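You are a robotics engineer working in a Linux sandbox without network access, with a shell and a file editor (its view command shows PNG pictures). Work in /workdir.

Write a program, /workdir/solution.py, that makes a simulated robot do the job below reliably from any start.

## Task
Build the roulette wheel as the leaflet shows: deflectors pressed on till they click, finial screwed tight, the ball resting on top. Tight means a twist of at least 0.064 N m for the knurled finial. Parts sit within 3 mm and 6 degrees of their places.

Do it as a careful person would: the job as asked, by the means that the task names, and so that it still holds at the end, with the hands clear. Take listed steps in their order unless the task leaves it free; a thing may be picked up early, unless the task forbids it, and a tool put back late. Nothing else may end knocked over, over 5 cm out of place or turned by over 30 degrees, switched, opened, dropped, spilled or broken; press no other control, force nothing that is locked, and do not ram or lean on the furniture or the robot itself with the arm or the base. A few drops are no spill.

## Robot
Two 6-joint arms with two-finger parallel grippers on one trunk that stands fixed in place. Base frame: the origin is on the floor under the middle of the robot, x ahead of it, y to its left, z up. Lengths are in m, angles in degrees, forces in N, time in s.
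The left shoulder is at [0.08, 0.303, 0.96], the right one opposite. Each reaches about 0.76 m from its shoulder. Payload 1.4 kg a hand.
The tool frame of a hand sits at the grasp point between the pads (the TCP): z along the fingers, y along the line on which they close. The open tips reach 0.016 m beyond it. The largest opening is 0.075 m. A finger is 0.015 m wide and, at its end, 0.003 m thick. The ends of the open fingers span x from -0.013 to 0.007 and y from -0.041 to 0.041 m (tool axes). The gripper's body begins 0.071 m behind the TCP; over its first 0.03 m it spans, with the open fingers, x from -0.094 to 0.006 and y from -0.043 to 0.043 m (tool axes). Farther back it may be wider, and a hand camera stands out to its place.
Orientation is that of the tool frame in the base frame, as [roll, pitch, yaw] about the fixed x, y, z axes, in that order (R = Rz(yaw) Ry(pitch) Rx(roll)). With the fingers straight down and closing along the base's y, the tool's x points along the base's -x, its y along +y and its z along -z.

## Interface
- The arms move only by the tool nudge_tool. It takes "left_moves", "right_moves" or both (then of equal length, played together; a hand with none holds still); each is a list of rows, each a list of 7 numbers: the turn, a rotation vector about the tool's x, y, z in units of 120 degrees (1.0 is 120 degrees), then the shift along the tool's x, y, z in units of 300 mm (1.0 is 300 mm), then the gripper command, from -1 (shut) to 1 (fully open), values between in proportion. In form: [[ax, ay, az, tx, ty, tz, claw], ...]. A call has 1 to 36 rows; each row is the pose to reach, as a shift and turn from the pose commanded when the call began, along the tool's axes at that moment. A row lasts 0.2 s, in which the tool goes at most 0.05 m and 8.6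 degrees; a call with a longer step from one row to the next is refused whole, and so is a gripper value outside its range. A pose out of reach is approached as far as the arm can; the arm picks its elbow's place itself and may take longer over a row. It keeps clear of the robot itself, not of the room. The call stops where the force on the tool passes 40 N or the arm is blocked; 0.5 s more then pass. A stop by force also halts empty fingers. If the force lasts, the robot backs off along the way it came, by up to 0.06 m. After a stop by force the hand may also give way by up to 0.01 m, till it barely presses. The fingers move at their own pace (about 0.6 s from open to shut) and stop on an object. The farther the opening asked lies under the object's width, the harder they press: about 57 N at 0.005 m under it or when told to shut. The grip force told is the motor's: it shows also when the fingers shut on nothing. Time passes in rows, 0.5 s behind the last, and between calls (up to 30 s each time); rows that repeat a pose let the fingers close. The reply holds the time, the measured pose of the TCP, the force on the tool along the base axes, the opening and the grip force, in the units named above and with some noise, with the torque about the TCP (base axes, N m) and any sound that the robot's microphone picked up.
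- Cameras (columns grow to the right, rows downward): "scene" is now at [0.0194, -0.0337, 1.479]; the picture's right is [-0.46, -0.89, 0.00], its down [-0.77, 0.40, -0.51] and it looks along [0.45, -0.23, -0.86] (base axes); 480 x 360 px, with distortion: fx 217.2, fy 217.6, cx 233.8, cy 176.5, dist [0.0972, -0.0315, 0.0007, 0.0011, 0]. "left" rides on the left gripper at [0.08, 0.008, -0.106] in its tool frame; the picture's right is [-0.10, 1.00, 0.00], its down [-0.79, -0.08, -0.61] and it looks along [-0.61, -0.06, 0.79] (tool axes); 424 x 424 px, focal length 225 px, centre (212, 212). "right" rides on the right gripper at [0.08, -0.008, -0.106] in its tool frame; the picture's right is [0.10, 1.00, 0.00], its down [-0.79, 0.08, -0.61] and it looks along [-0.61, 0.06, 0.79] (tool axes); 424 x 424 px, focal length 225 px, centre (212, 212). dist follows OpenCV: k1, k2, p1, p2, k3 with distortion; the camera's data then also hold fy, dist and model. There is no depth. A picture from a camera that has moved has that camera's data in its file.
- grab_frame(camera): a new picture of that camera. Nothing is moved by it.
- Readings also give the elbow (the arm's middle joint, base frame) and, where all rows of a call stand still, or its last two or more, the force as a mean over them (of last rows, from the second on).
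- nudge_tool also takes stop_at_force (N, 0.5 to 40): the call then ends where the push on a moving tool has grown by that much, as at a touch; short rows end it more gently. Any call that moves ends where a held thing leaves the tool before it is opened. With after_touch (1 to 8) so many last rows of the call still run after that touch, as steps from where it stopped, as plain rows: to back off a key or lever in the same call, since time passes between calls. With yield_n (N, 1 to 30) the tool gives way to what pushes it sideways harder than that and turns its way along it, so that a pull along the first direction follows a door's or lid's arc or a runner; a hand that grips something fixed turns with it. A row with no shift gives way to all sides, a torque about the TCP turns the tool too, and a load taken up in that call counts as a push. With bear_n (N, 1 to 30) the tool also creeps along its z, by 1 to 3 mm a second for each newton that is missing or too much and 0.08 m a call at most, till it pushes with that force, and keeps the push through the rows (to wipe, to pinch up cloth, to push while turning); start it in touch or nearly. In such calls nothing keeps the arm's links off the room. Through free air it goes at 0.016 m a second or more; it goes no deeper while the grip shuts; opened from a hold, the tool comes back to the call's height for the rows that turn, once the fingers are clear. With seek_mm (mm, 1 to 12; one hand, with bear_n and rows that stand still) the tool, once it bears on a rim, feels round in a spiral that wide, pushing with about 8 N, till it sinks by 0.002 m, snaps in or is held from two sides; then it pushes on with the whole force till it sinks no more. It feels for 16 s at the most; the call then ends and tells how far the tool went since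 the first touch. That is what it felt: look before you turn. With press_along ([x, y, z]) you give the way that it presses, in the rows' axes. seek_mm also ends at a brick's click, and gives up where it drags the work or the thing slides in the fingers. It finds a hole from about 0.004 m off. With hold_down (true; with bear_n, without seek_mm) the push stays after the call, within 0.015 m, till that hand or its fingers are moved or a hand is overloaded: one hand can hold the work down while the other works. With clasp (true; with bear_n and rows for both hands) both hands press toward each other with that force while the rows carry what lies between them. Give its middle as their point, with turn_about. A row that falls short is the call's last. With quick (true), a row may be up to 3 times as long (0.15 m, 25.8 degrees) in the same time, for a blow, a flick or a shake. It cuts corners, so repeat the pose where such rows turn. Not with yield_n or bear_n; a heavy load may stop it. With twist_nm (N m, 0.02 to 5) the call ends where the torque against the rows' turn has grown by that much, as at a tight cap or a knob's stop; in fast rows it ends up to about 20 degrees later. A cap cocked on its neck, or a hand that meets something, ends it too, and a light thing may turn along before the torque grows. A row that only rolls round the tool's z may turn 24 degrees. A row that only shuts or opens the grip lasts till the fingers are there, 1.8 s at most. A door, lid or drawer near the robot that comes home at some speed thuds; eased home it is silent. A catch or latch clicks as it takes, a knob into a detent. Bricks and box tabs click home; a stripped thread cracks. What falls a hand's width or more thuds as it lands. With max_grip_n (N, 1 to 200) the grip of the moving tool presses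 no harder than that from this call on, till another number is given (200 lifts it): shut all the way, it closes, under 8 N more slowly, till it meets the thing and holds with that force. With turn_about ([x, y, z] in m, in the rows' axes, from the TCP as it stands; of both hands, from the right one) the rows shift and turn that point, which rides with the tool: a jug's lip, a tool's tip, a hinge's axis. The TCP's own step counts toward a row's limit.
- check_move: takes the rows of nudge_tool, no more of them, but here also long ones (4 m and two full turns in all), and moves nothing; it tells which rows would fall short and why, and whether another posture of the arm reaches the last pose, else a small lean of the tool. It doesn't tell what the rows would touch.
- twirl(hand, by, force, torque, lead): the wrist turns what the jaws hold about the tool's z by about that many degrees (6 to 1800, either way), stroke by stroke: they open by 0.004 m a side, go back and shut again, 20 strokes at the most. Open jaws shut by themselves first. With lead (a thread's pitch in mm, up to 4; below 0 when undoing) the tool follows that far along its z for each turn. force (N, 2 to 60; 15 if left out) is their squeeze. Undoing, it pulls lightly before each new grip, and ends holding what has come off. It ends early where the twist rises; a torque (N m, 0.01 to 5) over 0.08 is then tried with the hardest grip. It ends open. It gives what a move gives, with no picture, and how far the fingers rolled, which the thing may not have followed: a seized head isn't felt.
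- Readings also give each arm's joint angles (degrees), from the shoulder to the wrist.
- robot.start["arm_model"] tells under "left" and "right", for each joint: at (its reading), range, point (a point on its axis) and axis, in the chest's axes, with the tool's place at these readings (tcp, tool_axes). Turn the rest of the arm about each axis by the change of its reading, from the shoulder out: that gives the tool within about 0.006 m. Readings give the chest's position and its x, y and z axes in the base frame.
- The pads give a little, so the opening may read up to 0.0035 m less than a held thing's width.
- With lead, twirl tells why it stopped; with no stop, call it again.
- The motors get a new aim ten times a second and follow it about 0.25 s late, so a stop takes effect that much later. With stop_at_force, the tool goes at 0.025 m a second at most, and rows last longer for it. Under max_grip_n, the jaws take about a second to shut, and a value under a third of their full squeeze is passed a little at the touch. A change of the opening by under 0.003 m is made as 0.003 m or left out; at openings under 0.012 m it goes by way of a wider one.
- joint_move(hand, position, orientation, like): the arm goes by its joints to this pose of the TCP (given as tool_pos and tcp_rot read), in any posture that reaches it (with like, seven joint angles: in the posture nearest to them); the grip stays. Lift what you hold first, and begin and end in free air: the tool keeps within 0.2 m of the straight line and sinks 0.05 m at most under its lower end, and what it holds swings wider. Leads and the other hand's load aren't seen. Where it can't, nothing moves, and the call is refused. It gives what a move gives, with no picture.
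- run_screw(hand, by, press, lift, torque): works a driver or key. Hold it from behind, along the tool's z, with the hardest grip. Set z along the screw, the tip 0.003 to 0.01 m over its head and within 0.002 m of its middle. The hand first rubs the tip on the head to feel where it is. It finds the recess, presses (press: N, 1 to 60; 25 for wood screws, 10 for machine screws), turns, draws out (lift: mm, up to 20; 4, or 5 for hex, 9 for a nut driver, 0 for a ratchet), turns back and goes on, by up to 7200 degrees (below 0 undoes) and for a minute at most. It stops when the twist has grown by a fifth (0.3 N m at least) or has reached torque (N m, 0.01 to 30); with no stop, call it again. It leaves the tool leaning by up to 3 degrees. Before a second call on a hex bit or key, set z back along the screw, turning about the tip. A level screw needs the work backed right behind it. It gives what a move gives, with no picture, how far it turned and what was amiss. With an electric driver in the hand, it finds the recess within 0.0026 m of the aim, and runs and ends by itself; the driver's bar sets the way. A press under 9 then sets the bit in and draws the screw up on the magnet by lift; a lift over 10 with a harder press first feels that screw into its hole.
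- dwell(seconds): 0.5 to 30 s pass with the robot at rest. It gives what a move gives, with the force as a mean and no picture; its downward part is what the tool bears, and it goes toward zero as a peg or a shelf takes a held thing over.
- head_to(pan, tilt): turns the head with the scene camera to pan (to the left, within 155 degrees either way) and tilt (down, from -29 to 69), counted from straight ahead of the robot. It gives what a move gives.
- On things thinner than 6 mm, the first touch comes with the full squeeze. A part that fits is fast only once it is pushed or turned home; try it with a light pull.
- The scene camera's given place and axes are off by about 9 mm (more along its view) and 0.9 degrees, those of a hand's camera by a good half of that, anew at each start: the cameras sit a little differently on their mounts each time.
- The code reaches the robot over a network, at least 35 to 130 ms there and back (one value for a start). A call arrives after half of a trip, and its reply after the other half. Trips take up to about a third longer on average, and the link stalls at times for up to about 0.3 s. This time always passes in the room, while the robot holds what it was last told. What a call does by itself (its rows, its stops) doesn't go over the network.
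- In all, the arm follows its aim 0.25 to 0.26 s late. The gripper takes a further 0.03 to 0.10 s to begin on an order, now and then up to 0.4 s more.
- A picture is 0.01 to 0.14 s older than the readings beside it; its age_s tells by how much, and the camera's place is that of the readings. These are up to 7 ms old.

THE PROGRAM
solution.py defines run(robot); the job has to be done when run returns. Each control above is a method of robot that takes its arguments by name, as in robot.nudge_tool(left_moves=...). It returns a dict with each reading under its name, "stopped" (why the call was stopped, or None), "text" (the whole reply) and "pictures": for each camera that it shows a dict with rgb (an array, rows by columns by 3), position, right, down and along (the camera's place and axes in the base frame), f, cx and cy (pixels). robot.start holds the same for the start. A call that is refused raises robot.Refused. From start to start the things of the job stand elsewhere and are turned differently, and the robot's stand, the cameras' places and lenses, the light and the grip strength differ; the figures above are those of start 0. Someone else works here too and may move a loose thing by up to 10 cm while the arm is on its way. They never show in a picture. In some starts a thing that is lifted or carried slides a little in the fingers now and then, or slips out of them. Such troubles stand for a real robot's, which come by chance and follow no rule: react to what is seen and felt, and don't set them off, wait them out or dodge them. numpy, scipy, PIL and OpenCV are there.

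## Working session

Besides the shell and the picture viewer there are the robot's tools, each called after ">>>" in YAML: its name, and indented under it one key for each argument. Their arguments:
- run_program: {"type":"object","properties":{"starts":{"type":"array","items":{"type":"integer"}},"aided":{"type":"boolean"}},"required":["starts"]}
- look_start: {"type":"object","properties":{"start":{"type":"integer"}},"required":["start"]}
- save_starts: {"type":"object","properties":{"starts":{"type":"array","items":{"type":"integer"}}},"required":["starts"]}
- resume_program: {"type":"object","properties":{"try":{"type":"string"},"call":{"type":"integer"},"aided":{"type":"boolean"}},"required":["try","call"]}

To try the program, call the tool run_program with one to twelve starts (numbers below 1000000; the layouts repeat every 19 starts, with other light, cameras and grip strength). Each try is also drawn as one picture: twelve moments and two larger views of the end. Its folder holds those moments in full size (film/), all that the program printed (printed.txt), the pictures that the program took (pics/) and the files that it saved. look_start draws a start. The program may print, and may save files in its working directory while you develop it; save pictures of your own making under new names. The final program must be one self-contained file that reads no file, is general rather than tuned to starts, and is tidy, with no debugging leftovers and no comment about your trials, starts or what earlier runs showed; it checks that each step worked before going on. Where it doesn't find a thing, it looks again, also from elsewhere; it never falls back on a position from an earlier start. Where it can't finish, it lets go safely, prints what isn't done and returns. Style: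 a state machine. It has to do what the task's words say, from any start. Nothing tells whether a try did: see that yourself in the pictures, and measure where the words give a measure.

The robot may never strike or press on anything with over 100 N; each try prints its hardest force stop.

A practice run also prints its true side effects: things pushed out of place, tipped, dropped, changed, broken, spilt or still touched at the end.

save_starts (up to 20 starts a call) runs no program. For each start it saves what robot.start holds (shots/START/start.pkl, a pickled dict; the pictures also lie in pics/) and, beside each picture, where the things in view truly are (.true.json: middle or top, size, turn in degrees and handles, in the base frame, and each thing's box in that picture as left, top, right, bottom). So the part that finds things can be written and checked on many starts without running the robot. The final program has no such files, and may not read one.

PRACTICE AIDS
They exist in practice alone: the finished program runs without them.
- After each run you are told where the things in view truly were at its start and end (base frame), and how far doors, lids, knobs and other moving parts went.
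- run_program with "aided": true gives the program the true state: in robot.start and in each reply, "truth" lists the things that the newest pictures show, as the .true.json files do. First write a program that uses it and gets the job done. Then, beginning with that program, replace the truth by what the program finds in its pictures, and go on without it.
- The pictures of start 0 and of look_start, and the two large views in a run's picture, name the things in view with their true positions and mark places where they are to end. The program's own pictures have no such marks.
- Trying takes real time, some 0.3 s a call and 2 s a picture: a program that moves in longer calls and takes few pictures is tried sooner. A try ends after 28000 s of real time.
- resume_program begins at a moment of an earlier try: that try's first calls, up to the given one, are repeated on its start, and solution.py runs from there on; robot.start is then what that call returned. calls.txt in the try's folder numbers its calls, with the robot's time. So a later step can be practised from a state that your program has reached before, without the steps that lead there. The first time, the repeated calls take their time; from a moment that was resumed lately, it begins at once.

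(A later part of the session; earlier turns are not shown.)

>>> run_program:
  starts: [2]
  aided: true

```text
start 2: the program ran to its end; ended at 104 s after 61 calls; force stops 0; side effects: none; picture: runs/050_start2/film.png
truly, at the start (base frame, m): roulette bowl middle [0.535, 0.002, 0.797], turned -45.0 degrees; white spacer middle [0.703, -0.256, 0.741], turned 141.0 degrees; ball bearing middle [0.602, -0.245, 0.74], turned 100.0 degrees; numbered wheel middle [0.789, -0.128, 0.752], turned -52.0 degrees; wooden cone middle [0.316, 0.107, 0.749], turned -19.0 degrees; brass turret middle [0.508, 0.237, 0.747], turned -134.0 degrees; cross handle middle [0.447, 0.208, 0.74], turned -48.0 degrees; red collar middle [0.393, 0.105, 0.738], turned -134.0 degrees; roulette ball middle [0.672, -0.194, 0.753], turned -46.0 degrees; knurled finial middle [0.272, 0.349, 0.747], turned -32.0 degrees; diamond deflector middle [0.389, 0.294, 0.74], turned 169.0 degrees; diamond deflector middle [0.406, 0.15, 0.74], turned 99.0 degrees; diamond deflector middle [0.287, 0.235, 0.74], turned -167.0 degrees; diamond deflector middle [0.353, 0.249, 0.74], turned 111.0 degrees; roulette leaflet middle [0.68, 0.302, 0.868], turned -47.0 degrees
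truly, at the end (base frame, m): roulette bowl middle [0.535, 0.002, 0.797], turned -45.0 degrees; white spacer middle [0.703, -0.256, 0.741], turned 141.0 degrees; ball bearing middle [0.602, -0.245, 0.74], turned 100.0 degrees; numbered wheel middle [0.789, -0.128, 0.752], turned -52.0 degrees; wooden cone middle [0.316, 0.107, 0.749], turned -19.0 degrees; brass turret middle [0.508, 0.237, 0.747], turned -134.0 degrees; cross handle middle [0.447, 0.208, 0.74], turned -48.0 degrees; red collar middle [0.393, 0.105, 0.738], turned -134.0 degrees; roulette ball middle [0.672, -0.194, 0.753], turned -46.0 degrees; knurled finial middle [0.272, 0.349, 0.747], turned -32.0 degrees; diamond deflector middle [0.389, 0.294, 0.74], turned 169.0 degrees; diamond deflector middle [0.406, 0.15, 0.74], turned 99.0 degrees; diamond deflector middle [0.287, 0.235, 0.74], turned -167.0 degrees; diamond deflector middle [0.353, 0.249, 0.74], turned 111.0 degrees
ld J-q [-0.8  0.4 -0.7] d [1.2 9.  1.1] F 1 t 37.1  
   up J-q [ 0.   0.4 -0.1] d [-0.9 -2.6 -0.3] F 5 t 38.9  
e28 J-q [-0.9  0.8 -0.7] d [0.2 6.7 0.7] F 3 t 41.2  
   hold J-q [-0.9  0.8 -0.7] d [0.2 6.8 0.7] F 2 t 42.0  
   hold J-q [-0.9  0.8 -0.7] d [0.2 6.8 0.7] F 3 t 42.8  
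   hold J-q [-0.9  0.8 -0.7] d [0.2 6.8 0.7] F 3 t 43.7  
   dwell J-q [-0.9  0.8 -0.7] d [0.2 6.9 0.8] F 3 t 47.3  
   down J-q [-1.4  3.1 -1.7] d [-2.3 -1.7 -0.1] F 4 t 49.3  
   hold J-q [-1.4  3.2 -1.7] d [-2.3 -1.4  0. ] F 1 t 50.2  
   up J-q [ 0.5 -0.7 -0.1] d [ 0.8 -1.3  0.2] F 5 t 52.0  
e25 J-q [-1.6  1.9 -1.6] d [ 0.6 10.3  1.3] F 3 t 54.2  
   hold J-q [-1.6  1.9 -1.6] d [ 0.6 10.4  1.3] F 2 t 55.1  
   hold J-q [-1.6  1.9 -1.6] d [ 0.6 10.4  1.3] F 3 t 55.9  
   hold J-q [-1.6  1.8 -1.6] d [ 0.6 10.4  1.3] F 2 t 56.8  
   dwell J-q [-1.6  1.8 -1.6] d [ 0.6 10.4  1.3] F 2 t 60.4  
   down J-q [-1.1  0.6 -0.6] d [ 1.1 10.3  1. ] F 1 t 62.2  
   hold J-q [-1.1  0.6 -0.6] d [ 1.1 10.3  1. ] F 2 t 63.1  
   up J-q [-0.8  1.3 -0.4] d [-1.4  0.5 -0.1] F 5 t 64.9  
e22 J-q [-1.1  1.3 -0.8] d [-0.1  6.1  0.6] F 3 t 67.2  
   hold J-q [-1.1  1.2 -0.8] d [-0.1  6.1  0.6] F 2 t 68.0  
   hold J-q [-1.1  1.2 -0.8] d [-0.1  6.2  0.6] F 3 t 68.9  
   hold J-q [-1.1  1.2 -0.8] d [-0.1  6.2  0.6] F 2 t 69.7  
   dwell J-q [-1.   1.2 -0.8] d [0.1 6.4 0.6] F 3 t 73.3  
   down J-q [-2.   3.2 -2. ] d [-0.1  6.9  0.8] F 6 t 75.2  
   hold J-q [-2.   3.2 -1.9] d [-0.5  6.4  0.7] F 2 t 76.0  
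   up J-q [-0.6  1.2 -0.8] d [-0.1  0.5  0.2] F 4 t 77.9  
e19 J-q [-2.5  4.4 -2.2] d [-1.6  3.6  0.3] F 2 t 80.1  
   hold J-q [-2.5  4.4 -2.2] d [-1.6  3.7  0.3] F 2 t 80.9  
   hold J-q [-2.5  4.4 -2.2] d [-1.6  3.8  0.3] F 3 t 81.8  
   hold J-q [-2.5  4.4 -2.2] d [-1.6  3.9  0.3] F 3 t 82.6  
   dwell J-q [-2.2  4.6 -2.4] d [-1.5 -0.6  0. ] F 2 t 86.2  
   down J-q [-1.8  2.5 -2.1] d [1.5 9.7 1.3] F 4 t 88.1  
   hold J-q [-1.8  2.5 -2. ] d [1.5 9.8 1.3] F 2 t 88.9  
   up J-q [-0.3  0.  -0.5] d [1.3 6.7 0.9] F 3 t 91.0  
e16 J-q [-1.7  3.  -1.6] d [-0.6  3.4  0.3] F 1 t 93.2  
   hold J-q [-1.7  3.  -1.6] d [-0.6  3.3  0.3] F 1 t 94.1  
   hold J-q [-1.7  3.  -1.6] d [-0.6  3.3  0.3] F 1 t 94.9  
   hold J-q [-1.7  3.  -1.6] d [-0.6  3.3  0.3] F 1 t 95.8  
   dwell J-q [-1.7  3.  -1.6] d [-0.6  3.3  0.3] F 1 t 99.4  
   down J-q [-1.6  2.9 -1.4] d [-0.6  1.4  0.1] F 5 t 101.2  
   hold J-q [-1.3  2.1 -0.9] d [-0.8  2.3  0. ] F 1 t 102.2  
   up J-q [-2.9  5.5 -3.5] d [0.4 5.6 0.9] F 3 t 104.1
```

```bash
cd /workdir && ls && wc -l src/*.py && cat mk.sh && ls dev
```

```text
__pycache__
dev
layouts.txt
mk.sh
pics
runs
shots
solution.py
src
start0
   209 src/a_math.py
     4 src/a_trace.py
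   154 src/b_shapes.py
   206 src/c_models.py
   357 src/d_vision.py
   296 src/e_arm.py
   355 src/f_bench.py
   283 src/h_handling.py
   260 src/k_fitting.py
   157 src/z_machine.py
  2281 total
#!/bin/bash
# usage: mk.sh [dev files...]   builds solution.py
cd /workdir
cat src/[a-z]_*.py > solution.py
for f in "$@"; do cat dev/$f.py >> solution.py; done
python3 -m py_compile solution.py && wc -l solution.py
aid.py
ba.py
bak
bowl_fit.pkl
bowlba.py
close.pkl
cq.py
data.py
dbg.py
det.py
det.sh
det2.py
ds.py
e1.py
e2.py
e3.py
e4.py
e5.py
e6.py
edges.py
eng.py
env.py
errfit.py
g.sh
grip_fit.pkl
grip_obs.pkl
gripba.py
gripba2.py
hd.py
kin.py
lg.sh
lib0.py
mk_heads.py
mkset.py
mv.py
names.py
only_defl.py
only_reach.py
only_survey.py
ov.py
p.py
prof.py
rec.py
replay.py
rp.py
rq.py
sets
sight.pkl
slam.py
sm.py
sv.py
t1.py
t10.py
t11.py
t12.py
t13.py
t2.py
t20.py
t21.py
t22.py
t23.py
t24.py
t25.py
t26.py
t27.py
t28.py
t29.py
t3.py
t30.py
t31.py
t32.py
t33.py
t34.py
t35.py
t36.py
t37.py
t38.py
t39.py
t4.py
t40.py
t41.py
t42.py
t43.py
t44.py
t45.py
t5.py
t6.py
t7.py
t8.py
t9.py
t_b2.py
t_ball.py
t_calls.py
t_cast.py
t_cast2.py
t_cast3.py
t_close.py
t_cmd.py
t_fs.py
t_kin.py
t_miss.py
t_mv.py
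t_sb.py
t_tr.py
th.py
tr.py
up.py
x1.py
x10.py
x2.py
x3.py
x4.py
x5.py
x6.py
x7.py
x8.py
x9.py
xb.py
zoom.py
```

```bash
cd /workdir && cat src/a_math.py src/a_trace.py src/e_arm.py
```

```text
"""Builds the roulette wheel of the leaflet.

Lengths are in metres and angles in radians.  A pose is a 4 x 4 matrix; "true" poses are those in
the table's frame, as the cameras measure them, "read" poses those that the motors report.
"""
import math
from dataclasses import dataclass
from enum import Enum

import cv2
import numpy as np
from scipy.spatial import ConvexHull, KDTree
from scipy.spatial.transform import Rotation

MM = 1e-3
DEG = math.pi / 180
TABLE = 0.735
PLATE_CORNER = np.array([0.16, 0.44, 0.85])    # of the plate on which the arms stand
UP = np.array([0.0, 0.0, 1.0])


# ------------------------------------------------------------------------------------ geometry

def norm(v):
    return np.linalg.norm(v, axis=-1)


def unit(v):
    return v / (norm(v)[..., None] + 1e-12)


def dot(a, b):
    return (a * b).sum(-1)


def wrap(angle, period=2 * math.pi):
    return (angle + period / 2) % period - period / 2


def heading(v):
    return np.arctan2(v[..., 1], v[..., 0])


def level(angle):
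    """The horizontal unit vector with this heading."""
    return np.stack([np.cos(angle), np.sin(angle), np.zeros_like(angle, float)], -1)


def rot(vector):
    vector = np.array(vector, float)
    return Rotation.from_rotvec(vector.reshape(-1, 3)).as_matrix().reshape(*vector.shape, 3)


def rotvec(R):
    return Rotation.from_matrix(R.reshape(-1, 3, 3).copy()).as_rotvec().reshape(R.shape[:-1])


def pose(p=(0, 0, 0), R=np.eye(3)):
    p = np.asarray(p, float)
    T = np.zeros(np.broadcast_shapes(p.shape[:-1], R.shape[:-2]) + (4, 4))
    T[..., :3, :3], T[..., :3, 3], T[..., 3, 3] = R, p, 1
    return T


def pos(T):
    return T[..., :3, 3]


def axes(T):
    return T[..., :3, :3]


def inv(T):
    R = np.swapaxes(axes(T), -1, -2)
    return pose(-(R @ T[..., :3, 3:])[..., 0], R)


def apply(T, points):
    return points @ np.swapaxes(axes(T), -1, -2) + T[..., None, :3, 3]


def moved(T, step):
    """T shifted by step[:3] and turned about its own origin by step[3:], in the outer axes."""
    step = np.asarray(step, float)
    return pose(pos(T) + step[..., :3], rot(step[..., 3:]) @ axes(T))


def gap(A, B):
    """The step that takes pose B to pose A."""
    return np.concatenate([pos(A) - pos(B), rotvec(axes(A) @ np.swapaxes(axes(B), -1, -2))], -1)


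def raised(T, height):
    return pose(pos(T) + np.multiply.outer(height, UP), axes(T))


def upright(p, yaw=0.0):
    return pose(p, rot(np.multiply.outer(yaw, UP)))


def tilt_of(T):
    return math.acos(np.clip(T[2, 2], -1, 1))


def hand_axes(yaw, pitch):
    """Fingers down, then tipped by pitch towards the heading yaw; the camera is on the other side."""
    yaw, pitch = np.broadcast_arrays(np.asarray(yaw, float), np.asarray(pitch, float))
    y = level(yaw + math.pi / 2)
    z = np.sin(pitch)[..., None] * level(yaw) - np.cos(pitch)[..., None] * UP
    return np.stack([np.cross(y, z), y, z], -1)


def grid(*ranges):
    return np.stack(np.meshgrid(*ranges, indexing='ij'), -1).reshape(-1, len(ranges))


def steps(reach, step):
    count = round(reach / step)
    return np.arange(-count, count + 1) * step


def spread(shift, turn):
    return np.repeat([shift, turn], 3).astype(float)


# ---------------------------------------------------------------------------------- kinematics

class Chain:
    """One arm's six joints: swing, shoulder, elbow, wrist pitch, wrist yaw and roll."""
    SHOULDER, UPPER, FORE, ELBOW_BEND, WRIST = 0.02, 0.264, 0.2523, 13.77 * DEG, 0.0741
    TOOL, CAMERA = np.array([0.044, 0.0, 0.1663]), np.array([0.1, 0.0, -0.125])
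    HAND = np.vstack([grid([-0.094, 0.006], [-0.046, 0.046], [-0.06]), grid([0], [-0.046, 0.046], [0.016])])
    LOW = np.array([-140, -88, 17, -88, -88, -118]) * DEG
    HIGH = np.array([140, 118, 175, 88, 88, 118]) * DEG
    MASSES = np.array([1.4, 1.0, 0.8, 0.9])

    def __init__(self, base):
        self.base = np.asarray(base, float)

    def frames(self, q):
        """The tool's pose, a point on each joint's axis, and the axes."""
        out, side = level(q[..., 0]), level(q[..., 0] + math.pi / 2)

        def along(angle):
            return np.sin(angle)[..., None] * out + np.cos(angle)[..., None] * UP

        shoulder = self.base + self.SHOULDER * out
        elbow = shoulder + self.UPPER * along(q[..., 1])
        wrist = elbow + self.FORE * along(q[..., 1] + q[..., 2] - self.ELBOW_BEND)
        link = along(q[..., 1:4].sum(-1))
        centre = wrist + self.WRIST * link
        hinge = np.cross(link, side)
        z = np.cos(q[..., 4:5]) * link + np.sin(q[..., 4:5]) * side
        x = -np.cos(q[..., 5:]) * hinge - np.sin(q[..., 5:]) * np.cross(z, hinge)
        R = np.stack([x, np.cross(z, x), z], -1)
        points = np.stack([self.base + 0 * out, shoulder, elbow, wrist, centre, centre], -2)
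        joints = np.stack([UP + 0 * out, side, side, side, hinge, z], -2)
        return pose(centre + R @ self.TOOL, R), points, joints

    def forward(self, q):
        return self.frames(q)[0]

    def jacobian(self, q):
        T, points, joints = self.frames(q)
        return np.hstack([np.cross(joints, pos(T) - points), joints]).T

    def weight_torques(self, q):
        T, points, joints = self.frames(q)
        p = np.moveaxis(points, -2, 0)
        centres = [(p[1] + p[2]) / 2, (p[2] + p[3]) / 2, p[4], (2 * p[4] + pos(T)) / 3]
        torques = np.zeros(q.shape)
        for centre, mass, last in zip(centres, self.MASSES, (2, 3, 4, 6)):
            torques[..., :last] -= 9.81 * mass * dot(np.cross(centre[..., None, :] - points, UP), joints)[..., :last]
        return torques

    def inverse(self, T):
        """Joint angles with the elbow up; out of reach, the elbow's angle leaves its range."""
        x, z = T[..., :3, 0], T[..., :3, 2]
        centre = pos(T) - axes(T) @ self.TOOL - self.base
        swing = heading(centre)
        out, side = level(swing), level(swing + math.pi / 2)
        lean = np.arctan2(dot(z, out), z[..., 2]) % (2 * math.pi)
        r = dot(centre, out) - self.SHOULDER - self.WRIST * np.sin(lean)
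        h = centre[..., 2] - self.WRIST * np.cos(lean)
        cosine = (r * r + h * h - self.UPPER ** 2 - self.FORE ** 2) / (2 * self.UPPER * self.FORE)
        bend = np.arccos(np.clip(cosine, -1, 1))
        shoulder = np.arctan2(r, h) - np.arctan2(self.FORE * np.sin(bend),
                                                 self.UPPER + self.FORE * np.cos(bend))
        elbow = bend + self.ELBOW_BEND - np.maximum(cosine - 1, 0)
        hinge = unit(np.cross(z, side))
        roll = np.arctan2(-dot(x, np.cross(z, hinge)), -dot(x, hinge))
        yaw = np.arcsin(np.clip(dot(z, side), -1, 1))
        return np.stack([swing, shoulder, elbow, lean - shoulder - elbow, yaw, roll], -1)

    def slack(self, q):
        """How far the joints are from the ends of their ranges, or from taking the hand to the robot's body.

        The camera also keeps out of the space right above the plate, from where it would see nothing else.
        """
        points = apply(self.forward(q), np.vstack([self.CAMERA, self.HAND]))
        beyond = np.stack([points[..., 0], abs(points[..., 1]), points[..., 2]], -1) - PLATE_CORNER
        room = np.min([norm(points[..., 0, :] - self.base) - 0.125, beyond[..., 1:, :].max(-1).min(-1) - 0.018,
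                       (beyond[..., 0, :] - 0.08 * UP).max(-1) - 0.03], 0)
        return np.minimum(np.minimum(q - self.LOW, self.HIGH - q).min(-1), room / 0.2)

    @staticmethod
    def strain(q):
        """A cost for a nearly straight elbow, at which the joints' friction reads as a great force."""
        return (np.maximum(52 * DEG - q[..., 2], 0) / (16 * DEG)) ** 2


def trace(*items):
    print(*[f'{x:.2f}' if isinstance(x, float) else x for x in items])


# --------------------------------------------------------------------------- calibration and arms

class Trouble(Exception):
    """A step did not work out as planned."""


class Calibration:
    """A Kalman filter over the errors of both arms' readings and the places of the things seen.

    An arm's errors: six joint offsets, shift and tilt of its base, the give of three joints under
    weight, a step in the tool's frame, and what is left over in each joint at the present posture.
    """
    LEFT_OVER = np.full(6, 0.12 * DEG)
    SIGMAS = np.hstack([np.array([0.8, 0.6, 0.6, 2.5, 1.5, 4]) * DEG, [5 * MM] * 3, [0.3 * DEG, 0.5 * DEG],
                        [0.001, 0.002, 0.003], spread(0.8 * MM, 0.25 * DEG), LEFT_OVER])
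    SIZE = len(SIGMAS)

    def __init__(self):
        self.errors = np.zeros((2, self.SIZE))
        self.errors[:, 10:14] = -0.7 * DEG, 0.0008, 0, 0.0055
        self.things, self.postures = [], np.zeros((2, 6))
        self.covariance = variances(self.SIGMAS, self.SIGMAS)

    def span(self, item):
        if isinstance(item, Thing):
            return 2 * self.SIZE + 6 * self.things.index(item) + np.arange(6)
        return item.index * self.SIZE + np.arange(self.SIZE)

    def put(self, thing, T, covariance):
        """Starts afresh with a thing at about this pose."""
        if thing not in self.things:
            self.things.append(thing)
            self.covariance = np.pad(self.covariance, (0, 6))
        span = self.span(thing)
        thing.carrier, thing.place = None, T
        self.covariance[span], self.covariance[:, span] = 0, 0
        self.covariance[np.ix_(span, span)] = covariance

    def loosen(self, thing):
        """Allows that a thing was nudged, or does not rest quite flat."""
        span = self.span(thing)
        self.covariance[span, span] += np.array([4 * MM, 4 * MM, 0.8 * MM, 0.7 * DEG, 0.7 * DEG, 2 * DEG]) ** 2

    def hand(self, arm, q, errors=None):
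        """The true pose of the tool at these angles of the joints."""
        e = self.errors[arm.index] if errors is None else errors
        bent = q + e[..., :6] + e[..., 20:]
        bent[..., 1:4] += e[..., 11:14] * arm.chain.weight_torques(q)[..., 1:4]
        base = pose(arm.chain.base + e[..., 6:9], rot(e[..., 9:11] @ np.eye(2, 3))) @ pose(-arm.chain.base)
        return base @ arm.chain.forward(bent) @ pose(e[..., 14:17], rot(e[..., 17:20]))

    def visit(self, arm, q):
        """Turns to another posture: what was left over at the last one fades as the joints move on."""
        keep, rest = math.exp(-norm(q - self.postures[arm.index]) / (40 * DEG)), self.span(arm)[-6:]
        self.postures[arm.index] = q
        self.errors[arm.index, -6:] *= keep
        self.covariance[rest] *= keep
        self.covariance[:, rest] *= keep
        self.covariance[rest, rest] += (1 - keep ** 2) * self.LEFT_OVER ** 2

    def slopes(self, view, thing):
        """How a thing seems to step in a view with each of the unknowns."""
        hands = self.hand(view.arm, view.links, self.errors[view.arm.index] + 1e-5 * np.eye(self.SIZE))
        slopes = np.zeros((6, len(self.covariance)))
        slopes[:, self.span(view.arm)] = gap(view.hand @ inv(hands) @ thing.pose, thing.pose).T / 1e-5
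        slopes[:, self.span(thing)] = np.eye(6)
        return slopes

    def doubt(self, view, thing):
        """How far from its pose a thing may seem to be in a view."""
        view.recall()
        slopes = self.slopes(view, thing)
        return slopes @ self.covariance @ slopes.T + misreading(view.eye, thing)

    def surprise(self, view, thing, found):
        step = gap(found.pose, thing.pose)
        return step @ np.linalg.solve(self.doubt(view, thing), step)

    def learn(self, view, thing, found):
        """Takes in a fit that began from the thing's pose and its doubt."""
        doubt = self.doubt(view, thing)
        gain = self.covariance @ self.slopes(view, thing).T @ np.linalg.inv(doubt)
        change = gain @ gap(found.pose, thing.pose)
        self.covariance -= gain @ (doubt - found.covariance) @ gain.T
        self.errors += change[:2 * self.SIZE].reshape(2, -1)
        for other, step in zip(self.things, change[2 * self.SIZE:].reshape(-1, 6)):
            if other.place is not None and not other.carrier:
                other.place = moved(other.place, step)
        view.recall()

    def save(self):
        return self.errors.copy(), self.covariance.copy(), self.postures.copy(), [t.place for t in self.things]

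    def restore(self, saved):
        self.errors, self.covariance, self.postures, places = saved
        for thing, place in zip(self.things, places):
            thing.place = place


class HandView(View):
    """A picture of a hand's camera, which keeps the posture that it was taken in."""

    def __init__(self, arm, picture):
        super().__init__(picture['rgb'], None, picture['f'], (picture['cx'] - 0.5, picture['cy'] - 0.5))
        self.arm, self.links, self.opening = arm, arm.links, arm.opening
        self.recall()

    def recall(self):
        """Brings the camera's pose up to date with the calibration."""
        self.arm.calibration.visit(self.arm, self.links)
        self.hand = self.arm.calibration.hand(self.arm, self.links)
        self.camera = self.hand @ self.arm.mount

    def without_hand(self):
        self.recall()
        for corners in sides(FINGER.corners, self.opening) + [PALM.corners]:
            self.cover(apply(self.hand, corners))
        self.cover_shape(PLATE, np.eye(4))
        return self

    def share_in_sight(self, thing):
        """How much of a thing's outline lies in the open part of the picture, if it is near enough."""
        self.recall()
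        edges = self.outline(thing.shape, thing.pose, every=5, whole=True)
        points = apply(thing.pose, edges[:, :3])
        return np.mean(self.shows(self.project(points)) & (norm(points - self.eye) < 0.5)) if len(points) else 0.0

    def spot(self, kind, place):
        """The best fit of a kind of part near a place, with its pose in the hand's frame."""
        found = spot_part(self, kind, place)
        found.pose = inv(self.hand) @ found.pose
        return found


class Arm:
    """One arm: its readings, its command, its camera, and its moves in true poses."""
    ROW_SHIFT, ROW_TURN, MOST_ROWS = 0.04, 7.5 * DEG, 36
    PLAY = np.array([0.14, 0, 0, 0, 0.09, 0.04]) * DEG
    STIFFNESS = np.array([80, 80, 80, 10, 10, 10])
    DEAD = PLAY + np.array([0.14, 0.32, 0.18, 0.14, 0.16, 0.18]) * DEG

    def __init__(self, robot, side, calibration):
        self.robot, self.side, self.calibration = robot, side, calibration
        self.index, self.sign = (0, 1) if side == 'left' else (1, -1)
        self.chain = Chain(np.add(robot.start['chest position'], [0.06, 0.3 * self.sign, 0]))
        self.q, self.play, self.sounds = None, np.zeros(6), ''
        self.take(robot.start)
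        self.command, self.sag, self.taken_up = self.read, np.zeros(6), np.zeros(6)
        self.claw = 1.0
        self.held = None
        self.mount = self.first_mount = inv(self.read) @ camera_of(robot.start['pictures'][side])

    def take(self, reply):
        self.reply = reply
        turn = Rotation.from_euler('xyz', reply[self.side + '_tcp_rot'], degrees=True)
        self.read = pose(reply[self.side + '_tool_pos'], turn.as_matrix())
        self.opening = reply[self.side + '_gripper_width']
        self.force = np.array(reply[self.side + '_force'])
        self.sounds += str(reply.get('heard') or '')
        before, self.q = self.q, self.chain.inverse(self.read)
        if before is not None:
            self.play = np.clip(self.play - (self.q - before), -self.PLAY, self.PLAY)
        self.calibration.visit(self, self.links)

    @property
    def links(self):
        """The joints' angles, which trail the motors' by their play."""
        return self.q + self.play

    @property
    def pose(self):
        return self.calibration.hand(self, self.links)

    def distance(self, places):
        return norm((places - self.chain.base)[..., :2])

    def joints_for(self, T):
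        """The joints' angles at which the tool has this true pose."""
        read = T @ inv(self.pose) @ self.read
        for _ in range(3):
            q = self.chain.inverse(read)
            read = T @ inv(self.calibration.hand(self, q)) @ self.chain.forward(q)
        return self.chain.inverse(read)

    def reaches(self, T):
        """The joints' slack at true poses."""
        return self.chain.slack(self.joints_for(T))

    def send(self, commands, touching=False, **options):
        """Runs through commanded poses, a row each.  In free air, notes how the joints sag."""
        for first in range(0, len(commands), self.MOST_ROWS):
            batch = np.array(commands[first:first + self.MOST_ROWS])
            relative = inv(self.command) @ batch
            rows = np.column_stack([rotvec(axes(relative)) / (120 * DEG), pos(relative) / 0.3,
                                    np.full(len(batch), self.claw)])
            self.take(self.robot.nudge_tool(**{self.side + '_moves': rows.tolist()}, **options))
            for turn in np.diff(self.chain.inverse(np.array([self.command, *batch])), axis=0):
                self.taken_up = np.clip(self.taken_up + turn, -self.DEAD, self.DEAD)
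            self.command = batch[-1]
            if self.reply['stopped']:
                self.command = self.read
                return False
            if 'out of reach' in self.reply['text']:
                self.command = self.chain.forward(self.links + self.taken_up + self.sag)
                return False
        if not touching:
            self.sag += 0.7 * (self.chain.inverse(self.command) - self.links - self.taken_up - self.sag)
        return True

    def eased(self, path, pace=1.0):
        """The poses of path(0..1) in rows that begin and end gently."""
        fine = gap(path(np.linspace(0, 1, 21)[1:]), path(np.linspace(0, 1, 21)[:-1]))
        rows = 20 * max(norm(fine[:, :3]).max() / self.ROW_SHIFT, norm(fine[:, 3:]).max() / self.ROW_TURN) / pace
        speeds = np.ones(max(1, math.ceil(rows)))
        if len(speeds) > 1:
            speeds = np.hstack([0.4, speeds, 0.5, 0.15])
        return path(np.cumsum(speeds) / speeds.sum())

    def swing(self, goal, pace=1.0):
        """Goes to a posture, straight in the joints' space."""
        for _ in range(5):
            q = self.chain.inverse(self.command)
            if self.send(self.eased(lambda u: self.chain.forward(q + np.outer(u, goal + self.sag - q)), pace)):
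                return
            if not self.reply['stopped'] and abs(self.q - goal).max() < 10 * DEG:
                return
            if not self.chain.strain(self.q):
                break
            pace = min(pace, 0.4)
        raise Trouble(f'the {self.side} arm was stopped: {self.reply["stopped"] or "out of reach"}')

    def glide(self, command, pace=1.0, **options):
        """Moves the commanded pose in a straight line."""
        step = gap(command, self.command)
        return self.send(self.eased(lambda u: moved(self.command, np.outer(u, step)), pace), **options)

    def command_for(self, T, push=(0, 0, 0)):
        """The command that takes the tool to a true pose, there to push with the fingertips by a force."""
        goal = self.joints_for(T)
        take_up = np.clip(self.taken_up + 3 * (goal - self.links), -self.DEAD, self.DEAD)
        give = np.hstack([push, np.cross(TIP * T[:3, 2], push)]) @ self.chain.jacobian(goal) / self.STIFFNESS
        return self.chain.forward(goal + self.sag + take_up + give)

    def line(self, T, push=(0, 0, 0), **options):
        return self.glide(self.command_for(T, push), 0.3, **options)

    def miss(self, T):
        """How far the fingertips are from a pose; height counts less, a degree as a millimetre."""
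        tips = pose([0, 0, TIP])
        step = gap(T @ tips, self.pose @ tips)
        return max(norm(step[:2]), abs(step[2]) / 1.5, norm(step[3:] * [1, 1, 0.5]) * 0.7 * MM / DEG)

    def settle(self, T, within=0.7 * MM):
        """Moves and corrects till the soft joints have truly brought the tool to a pose."""
        sag, stalls = self.sag.copy(), 0
        for _ in range(7):
            if self.miss(T) < within:
                return
            before = self.pose
            self.line(T)
            stalls = stalls + 1 if self.miss(T) > max(3 * MM, 2.5 * self.miss(before)) else 0
            if stalls > 1:
                self.sag = sag
                trace('blocked', self.miss(T) / MM, self.force)
                raise Trouble(f'something is in the way of the {self.side} hand')

    def rise(self, height, **options):
        self.line(raised(self.pose, height), **options)

    def dab(self, T):
        """Comes down through a pose by the shoulder alone, which is surer than by three sticking joints."""
        shoulder = np.eye(6)[1]
        turn = shoulder / self.distance(pos(T))
        self.settle(self.calibration.hand(self, self.joints_for(T) - 3 * MM * turn), 0.5 * MM)
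        goal = self.chain.inverse(self.command) + 11 * MM * turn + shoulder * (self.DEAD - self.taken_up)
        self.glide(self.chain.forward(goal), 0.2, touching=True)

    def set_opening(self, opening, **options):
        self.claw = float(np.clip(2 * opening / FULL_OPENING - 1, -1, 1))
        self.send([self.command] * 2, touching=True, **options)

    def picture(self):
        return HandView(self, self.robot.grab_frame(camera=self.side)['pictures'][self.side])

    def view(self):
        return self.picture().without_hand()

    def clearance(self, T, things, floor=0.0):
        """How near the hand, with what it holds, comes to the things at true poses."""
        points = hand_points(self.opening)
        if self.held:
            points = np.vstack([points, apply(self.held.place, self.held.shape.points)])
        points = apply(T, points)
        return np.minimum(clearance(points, things), points[..., 2].min(-1) - TABLE - floor)
```

```bash
cd /workdir && cat src/b_shapes.py src/c_models.py
```

```text
# -------------------------------------------------------------------------------------- shapes
# A solid tells its signed distance from points, and the edges that it shows to an eye, as rows of
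# point, tangent and side: 1 or -1 where it is known which side of the edge is brighter, else 0.

NO_EDGES = np.zeros((0, 7))


def line_edge(a, b, spacing, side=0):
    count = max(1, round(norm(b - a) / spacing))
    points = a + np.outer((np.arange(count) + 0.5) / count, b - a)
    return np.column_stack([points, np.tile(unit(b - a), (count, 1)), np.full(count, side)])


def ring_edge(radius, height, spacing, side=0):
    count = int(np.clip(2 * math.pi * radius / spacing, 10, 100))
    angle = np.arange(count) * 2 * math.pi / count
    return np.column_stack([radius * level(angle) + height * UP, level(angle + math.pi / 2),
                            np.full(count, side)])


def carry_edges(T, edges):
    return np.column_stack([apply(T, edges[:, :3]), edges[:, 3:6] @ axes(T).T, edges[:, 6]])


class Lathe:
    """A solid of revolution, from its outline: radius and height in mm, anticlockwise.

    A third number marks a corner that shows as an edge, and gives its side (1: brighter inside).
    """
    CELL, MARGIN = 0.1 * MM, 30

    def __init__(self, *outline, sides=True):
        self.sides = sides
        self.corners = np.array([c[:2] for c in outline], float) * MM
        self.creases = [(c[0] * MM, c[1] * MM, c[2]) for c in outline if len(c) > 2]
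        cells = np.round(self.corners / self.CELL).astype(np.int32) + self.MARGIN
        cells[self.corners[:, 0] == 0, 0] = 0
        solid = np.zeros(cells.max(0)[::-1] + self.MARGIN, np.uint8)
        cv2.fillPoly(solid, [cells], 1)
        self.map = self.CELL * (cv2.distanceTransform(1 - solid, cv2.DIST_L2, 5)
                                - cv2.distanceTransform(solid, cv2.DIST_L2, 5))
        self.points = np.vstack([ring_edge(r, z, 4 * MM)[:, :3] for r, z in self.corners])

    def distance(self, p):
        column = np.hypot(p[..., 0], p[..., 1]) / self.CELL + self.MARGIN
        row = p[..., 2] / self.CELL + self.MARGIN
        i, j = np.clip(row, 0, len(self.map) - 1), np.minimum(column, self.map.shape[1] - 1)
        near = self.map[(i + 0.5).astype(int), (j + 0.5).astype(int)]
        beyond = np.hypot(row - i, column - j) * self.CELL
        return np.where(beyond > 0, np.hypot(near, beyond), near)

    def edges(self, eye, spacing):
        found = [NO_EDGES] + [ring_edge(r, z, spacing, side) for r, z, side in self.creases]
        for (r0, z0), (r1, z1) in zip(self.corners, np.roll(self.corners, -1, 0)):
            if self.sides and z1 - z0 > 2 * MM:
                cosine = (r0 + (r1 - r0) / (z1 - z0) * (eye[2] - z0)) / max(norm(eye[:2]), 1e-6)
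                for sign in (1, -1) if abs(cosine) < 1 else ():
                    out = level(heading(eye) + sign * math.acos(cosine))
                    found.append(line_edge(r0 * out + z0 * UP, r1 * out + z1 * UP, spacing))
        return np.vstack(found)


class Block:
    """The convex hull of some corners, given in mm."""

    def __init__(self, corners, spacing=4 * MM):
        hull = ConvexHull(np.array(corners, float) * MM)
        self.corners = hull.points
        self.planes = np.unique(hull.equations.round(6), axis=0)
        self.creases = [hull.points[np.delete(hull.simplices[face], k)]
                        for face, others in enumerate(hull.neighbors) for k, other in enumerate(others)
                        if other > face and hull.equations[face, :3] @ hull.equations[other, :3] < 0.97]
        self.points = np.vstack([self.corners, self.edges(None, spacing)[:, :3]])

    def distance(self, p):
        return (p @ self.planes[:, :3].T + self.planes[:, 3]).max(-1)

    def edges(self, eye, spacing):
        return np.vstack([line_edge(a, b, spacing) for a, b in self.creases])


class Ball:
    def __init__(self, radius, side=0):
        self.radius, self.side = radius * MM, side
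        self.points = self.radius * unit(np.array([p for p in np.ndindex(3, 3, 3) if p != (1, 1, 1)]) - 1.0)

    def distance(self, p):
        return norm(p) - self.radius

    def edges(self, eye, spacing):
        height = self.radius ** 2 / max(norm(eye), 1.1 * self.radius)
        ring = ring_edge(math.sqrt(self.radius ** 2 - height ** 2), height, spacing, self.side)
        return carry_edges(pose(R=swing_onto(UP, eye)), ring)


class Wire:
    """Straight edges alone, for things whose volume does not matter."""

    def __init__(self, lines):
        self.lines = np.array(lines, float)
        self.points = self.lines.reshape(-1, 3)

    def distance(self, p):
        return np.ones(p.shape[:-1])

    def edges(self, eye, spacing):
        return np.vstack([line_edge(a, b, spacing) for a, b in self.lines])


def swing_onto(a, b):
    """The least rotation that turns direction a into direction b."""
    axis = np.cross(a, b)
    return rot(unit(axis) * np.arctan2(norm(axis), dot(a, b))[..., None])


class Shape:
    """A union of solids, each given alone or with its pose."""

    def __init__(self, *solids):
        self.solids = [s if isinstance(s, tuple) else (s, np.eye(4)) for s in solids]
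        self.points = np.vstack([apply(T, solid.points) for solid, T in self.solids])
        self.centre = (self.points.min(0) + self.points.max(0)) / 2
        self.reach = norm(self.points - self.centre).max()

    def distance(self, p):
        return np.min([solid.distance((p - pos(T)) @ axes(T)) for solid, T in self.solids], 0)

    def hides(self, points, eye):
        """Which of the points this shape hides from the eye."""
        ray = unit(eye - points)
        nearest = dot(self.centre - points, ray)
        half = np.sqrt(np.maximum(self.reach ** 2 - dot(self.centre - points, self.centre - points)
                                  + nearest ** 2, 0))
        enter, leave = np.maximum(nearest - half, 0), np.minimum(nearest + half, norm(eye - points))
        hidden = leave > enter
        along = enter[hidden, None] + np.outer((leave - enter)[hidden], np.linspace(0.08, 1, 40) ** 1.7)
        inside = self.distance(points[hidden, None] + along[..., None] * ray[hidden, None]) < -0.3 * MM
        hidden[hidden] = inside.any(1)
        return hidden

    def edges(self, eye, spacing):
        edges = np.vstack([carry_edges(T, solid.edges((eye - pos(T)) @ axes(T), spacing))
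                           for solid, T in self.solids])
        return edges[~self.hides(edges[:, :3], eye)]


def box(xs, ys, zs):
    return [(x, y, z) for x in xs for y in ys for z in zs]


def at_mm(x, y, z, turn=(0, 0, 0)):
    return pose(np.array([x, y, z]) * MM, rot(turn))


# ----------------------------------------------------------------- the kit, the leaflet, the hand

QUARTERS = np.arange(4) * math.pi / 2
PEG_RADIUS, PEG_BASE, SHOULDER, SPINDLE_TOP = 104 * MM, 50.4 * MM, 113 * MM, 124 * MM

DISH = Lathe((0, 0), (120, 0), (136, 15), (139, 40), (139, 60), (132, 65), (124.2, 62, 1),
             (122, 53), (87.5, 43.8, -1), (87.5, 8), (0, 8), sides=False)
SPINDLE = Lathe((0, 8), (5, 8), (5, 112), (3, 114), (3, 124), (0, 124), sides=False)
PEGS = [(Lathe((0, -1), (5.55, -1), (5.55, 0, 0), (0, 0)), pose(PEG_RADIUS * level(a) + PEG_BASE * UP))
        for a in QUARTERS]
BOWL = Shape(DISH, SPINDLE, *PEGS)
BARE_BOWL, PEGS_ALONE = Shape(DISH), Shape(*PEGS)
LEAFLET = Shape(Block(box((-210, 210), (-96.5, 96.5), (0,)) + box((-210, 210), (56.5,), (265,)), 0.02))
PLATE = Shape(Block(grid([-1, 1], [-1, 1], [0.97, 1]) * PLATE_CORNER / MM, 0.02))

SPACER = Shape(Lathe((5.1, 0), (11.1, 0, 0), (11.2, 11.8, 0), (5.1, 11.4, -1)))
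BEARING = Shape(Lathe((5, 0), (15.2, 0), (15.2, 10, 0), (11.9, 10, 0), (7.4, 10, 0), (4.9, 9.4, 0)))
WHEEL = Shape(Lathe((5, 0), (85, 0, 0), (85, 10, 0), (48.5, 10, 0), (12.2, 10), (12.2, 34, 0), (5, 34, 0)))
CONE = Shape(Lathe((12.3, 0), (49, 0), (49, 2, 0), (18.3, 16, 0), (17.3, 28, 0), (12.3, 28, 0)))
TURRET = Shape(Lathe((5.2, 0), (18, 0, 0), (18, 2, 0), (10.7, 7.4, 0), (10.7, 21), (14.2, 23.5), (14.2, 25, 0),
                     (5.2, 25, 0)))
CROSS = Shape(
    Lathe((5.4, 0), (11, 0, 0), (11, 11, 0), (5.4, 11, 0)),
    *[(Lathe((0, 10), (2.5, 10), (2.5, 37), (0, 37)), pose(5.5 * MM * UP, swing_onto(UP, level(a))))
      for a in QUARTERS + math.pi / 4],
    *[(Ball(5), pose(40 * MM * level(a) + 5.5 * MM * UP)) for a in QUARTERS + math.pi / 4])
COLLAR = Shape(Lathe((5.3, 0), (9.9, 0, 0), (10, 6.9, 0), (5.3, 6.7, 0)))
FINIAL = Shape(Lathe((3, 0, 0), (8.8, 0, 0), (13.05, 2.4, 0), (13.05, 18.3, 0), (9, 24, 0), (5.6, 24, 0), (0, 18),
                     (0, 14), (3, 14)))
BALL = Shape((Ball(8.1, 1), at_mm(0, 0, 8)))
STAND = Shape(Lathe((0, 0), (16, 0), (16, 4, 0), (7.3, 4, 0), (7.3, 12, 0), (0, 9)))


def diamond(length, flank, width, height):
    return box((-length, length), (0,), (height,)) + box((-flank, flank), (-width, width), (height,))


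DEFLECTOR = Shape(Block(diamond(12.7, 4.1, 6.2, 0) + diamond(12.7, 4.1, 6.2, 7) + diamond(9.3, 2.9, 4.4, 10.3)))

# The hand, in the tool's frame; a finger's y counts from its pad.
FULL_OPENING, TIP = 0.075, 0.016
FINGER = Block([(6.4, 0, 16), (6.4, 3, 16), (-7.2, 0, 16), (-7.2, 3, 16), (6, 7.5, -11), (6, 23, -48),
                (9.4, 22, -56), (6, 0, -56), (-62, 0, -48), (-62, 20, -52)])
FINGER_LINES = np.array([[(5.8, 3.2, 13.4), (5.8, 6.8, -6.8)], [(5.8, 8.7, -13.8), (5.85, 21.25, -44.0)],
                         [(6.6, 22.45, -49.1), (9.0, 21.3, -54.2)], [(3.0, -0.4, 14.25), (-4.5, -0.2, 14.4)],
                         [(-9.6, -0.05, 11.75), (-40.3, 1.5, -23.4)]]) * MM
PALM_LINE = np.array([(4.4, -19, -75), (4.6, 34, -75)]) * MM
PALM = Block(box((-94, 6), (-46, 46), (-58, -101)), 8 * MM)
MOTOR = Block(box((-74, -14), (-30, 30), (-101, -200)), 15 * MM)
CAMERA = Block(box((103.5,), (-10, 10), (-124, -136)) + box((92,), (-24, 24), (-110, -140))
               + box((70,), (-28, 28), (-100, -140)), 8 * MM)
CAMERA_BAR = Block(box((-14, 80), (-12, 12), (-110, -122)), 10 * MM)


def sides(points, opening):
    """Points of one finger, for both fingers."""
    return [(points + [0, opening / 2, 0]) * [1, sign, 1] for sign in (1, -1)]


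def hand_points(opening):
    return np.vstack(sides(FINGER.points, opening) + [b.points for b in (PALM, MOTOR, CAMERA, CAMERA_BAR)]
                     + [grid(np.arange(-80, 0, 14), np.arange(-35, 36, 14), [-68]) * MM])


@dataclass(eq=False)
class Thing:
    """A shape at a place: on the table, or relative to the arm or thing that carries it."""
    shape: Shape
    place: np.ndarray = None
    carrier: object = None
    name: str = 'bowl'

    @property
    def pose(self):
        return self.carrier.pose @ self.place if self.carrier else self.place

    @property
    def centre(self):
        return apply(self.pose, self.shape.centre[None])[0]

    def local(self, points):
        T = self.pose
        return (points - pos(T)) @ axes(T)

    def hides(self, points, eye):
        return self.shape.hides(self.local(points), self.local(eye))

    def hand_over(self, carrier):
        T = self.pose
        self.carrier, self.place = carrier, inv(carrier.pose) @ T if carrier else T


def clearance(points, things, enough=0.03):
    """The least distance from the things for each set of points, told up to `enough`."""
    least = np.full(points.shape[:-1], float(enough))
    for thing in things:
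        near = norm(points - thing.centre) < thing.shape.reach + enough
        if near.any():
            least[near] = np.minimum(least[near], thing.shape.distance(thing.local(points[near])))
    return least.min(-1)


def orange(image):
    """From 0 to 1: how much a colour is that of light wood."""
    r, g, b = np.moveaxis(image, -1, 0)
    return np.clip(np.minimum((g - b) / 0.15, (r - g) / 0.12) / (r + 25), 0, 1) * np.clip(r / 70, 0, 1)


def brass(image):
    r, g, b = np.moveaxis(image, -1, 0)
    return np.clip(np.minimum(g - b - 0.8 * (r - g), 2 * (r - g) + g - b) / (r + 15) / 0.22 - 0.25, 0, 1)


def red(image):
    r, g, b = np.moveaxis(image, -1, 0)
    return np.clip(np.minimum((r - 2 * g + np.minimum(g, b)) / 0.25, (r - b) / 0.15 - 1.3 * (r + 25)) / (r + 25), 0, 1)


def green(image):
    r, g, b = np.moveaxis(image, -1, 0)
    return np.clip((g - np.maximum(r, b)) / (g + 25) / 0.15 - 0.3, 0, 1)


def white(image):
    return np.log(image.min(-1) + 10) / 1.2


def jagged(image):
    """Bare metal has no colour of its own, but it shows corners and glints."""
    light = cv2.GaussianBlur(np.log(image.mean(-1) + 30), (0, 0), 0.8)
    corners = np.sqrt(np.maximum(cv2.cornerMinEigenVal(light, 5), 0))
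    glint = cv2.dilate(light, np.ones((9, 9))) - cv2.medianBlur(np.uint8(40 * light), 41) / 40
    return np.clip((corners - 2 * np.median(corners)) / 0.04, 0, 1) * np.clip(glint / 0.12 - 0.4, 0, 1)


@dataclass(eq=False)
class Kind:
    """A kind of part: how it looks, how it is held and where it goes.  Lengths are given in mm."""
    name: str
    shape: Shape
    paint: object          # its colour,
    ring: tuple            # and the radius and height of a circle on it that shows this colour
    least: float           # the score from which a fit counts
    width: float           # between the fingers
    lows: tuple            # how far above its base the fingertips may be
    seat: float            # the height of its base in the bowl
    gate: float = 124      # the top of what it goes over
    copies: int = 36       # in how many turns it looks alike
    yaws: tuple = (0,)     # the ways to grip it within one such turn, in degrees
    leans: tuple = ()      # how else than flat it may lie, in degrees
    floors: tuple = (0,)   # how high above the table it may rest
    grip: float = 200      # the hardest grip on it, in N

    def __post_init__(self):
        self.ring, self.width, self.lows, self.seat, self.gate, self.floors = (
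            np.multiply(length, MM) for length in (self.ring, self.width, self.lows, self.seat, self.gate, self.floors))
        self.period = 2 * math.pi / self.copies
        self.radius, self.height = norm(self.shape.points[:, :2]).max(), self.shape.points[:, 2].max()
        pitches = [*range(-35, 63, 4)] + [-90, -70, -50, 75, 90, 105, 120] * (90 in self.leans)
        self.yaw, self.pitch, low = (grid(self.yaws, pitches, self.lows) * [DEG, DEG, 1]).T
        self.sideways = abs(self.pitch - 13 * DEG) > 50 * DEG    # only for a part that lies on its side
        R, edge = hand_axes(self.yaw, self.pitch), 3 * MM * np.clip(self.pitch / (20 * DEG), -1, 1) * ~self.sideways
        rise = np.where(self.sideways, self.height / 2, low + (6.8 * MM - abs(edge)) * abs(np.sin(self.pitch)))
        tips = np.outer(rise, UP) - edge[:, None] * R[..., 0] + 6 * MM * self.sideways[:, None] * R[..., 2]
        self.pinch = low - self.lows[0]
        self.drop = max(0.0, 0.046 - self.seat - self.lows[0])    # any deeper, the spindle would meet the palm
        self.angles = wrap(np.linspace(0, 2 * math.pi, self.copies if self.copies > 1 else 36, endpoint=False))
        self.turns = upright((0, 0, 0), self.angles)
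        self.grasps = self.turns[:, None] @ pose(tips - TIP * R[..., 2], R)

    def rests(self, place, flat):
        """The poses in which it may lie at a place on the table: flat, or else leaning."""
        yaws = np.arange(0, self.period - DEG, 12 * DEG) if self.copies > 1 else [0]
        leaning = np.multiply(self.leans, DEG), np.arange(12) * 30 * DEG
        lean, yaw, floor = grid(*(([0], yaws) if flat else leaning), self.floors).T
        R = rot(np.outer(yaw, UP)) @ rot(np.outer(lean, [0, 1, 0]))
        T = pose(place - R @ self.shape.centre, R)
        return raised(T, TABLE + floor - apply(T, self.shape.points)[..., 2].min(-1))


# The plainest come first: what is found is masked in the search for the rest.
KINDS = {kind.name: kind for kind in (
    Kind('wheel', WHEEL, red, (62, 10), 0.38, 24.4, (16, 27), 30, copies=1),
    Kind('cone', CONE, orange, (30, 10), 0.65, 35, (18,), 40, gate=64, leans=(9,)),
    Kind('turret', TURRET, brass, (9, 13), 0.4, 28, (14,), 68, leans=(9, 24, 90)),
    Kind('finial', FINIAL, brass, (7, 12), 0.4, 26.2, (5,), 113, leans=(24, 90)),
    Kind('bearing', BEARING, red, (10, 10), 0.55, 30, (2.5,), 20),
    Kind('collar', COLLAR, red, (7.5, 7), 0.65, 20, (2,), 104),
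    Kind('ball', BALL, white, (3, 16), 1.15, 16, (5,), 134.8, gate=134.8, floors=(10, 0), grip=16),
    Kind('spacer', SPACER, white, (8, 12), 0.8, 22, (2.5,), 8, leans=(90,)),
    Kind('cross', CROSS, jagged, (9, 10), 0.3, 22.2, (2.5,), 93, copies=4),
    Kind('deflector', DEFLECTOR, jagged, (5, 7), 0.24, 12.4, (2,), 50.2, gate=56.2, copies=2, yaws=(0, 36, -36)))}


class Part(Thing):
    def __init__(self, kind):
        super().__init__(kind.shape)
        self.kind, self.name = kind, kind.name
        self.grasp = self.gripped = None
        self.inspected, self.tried = False, []    # looked at closely where it lies; the closing lines tried there

    @property
    def askew(self):
        return tilt_of(self.pose) > 4 * DEG and self.name != 'ball'
```

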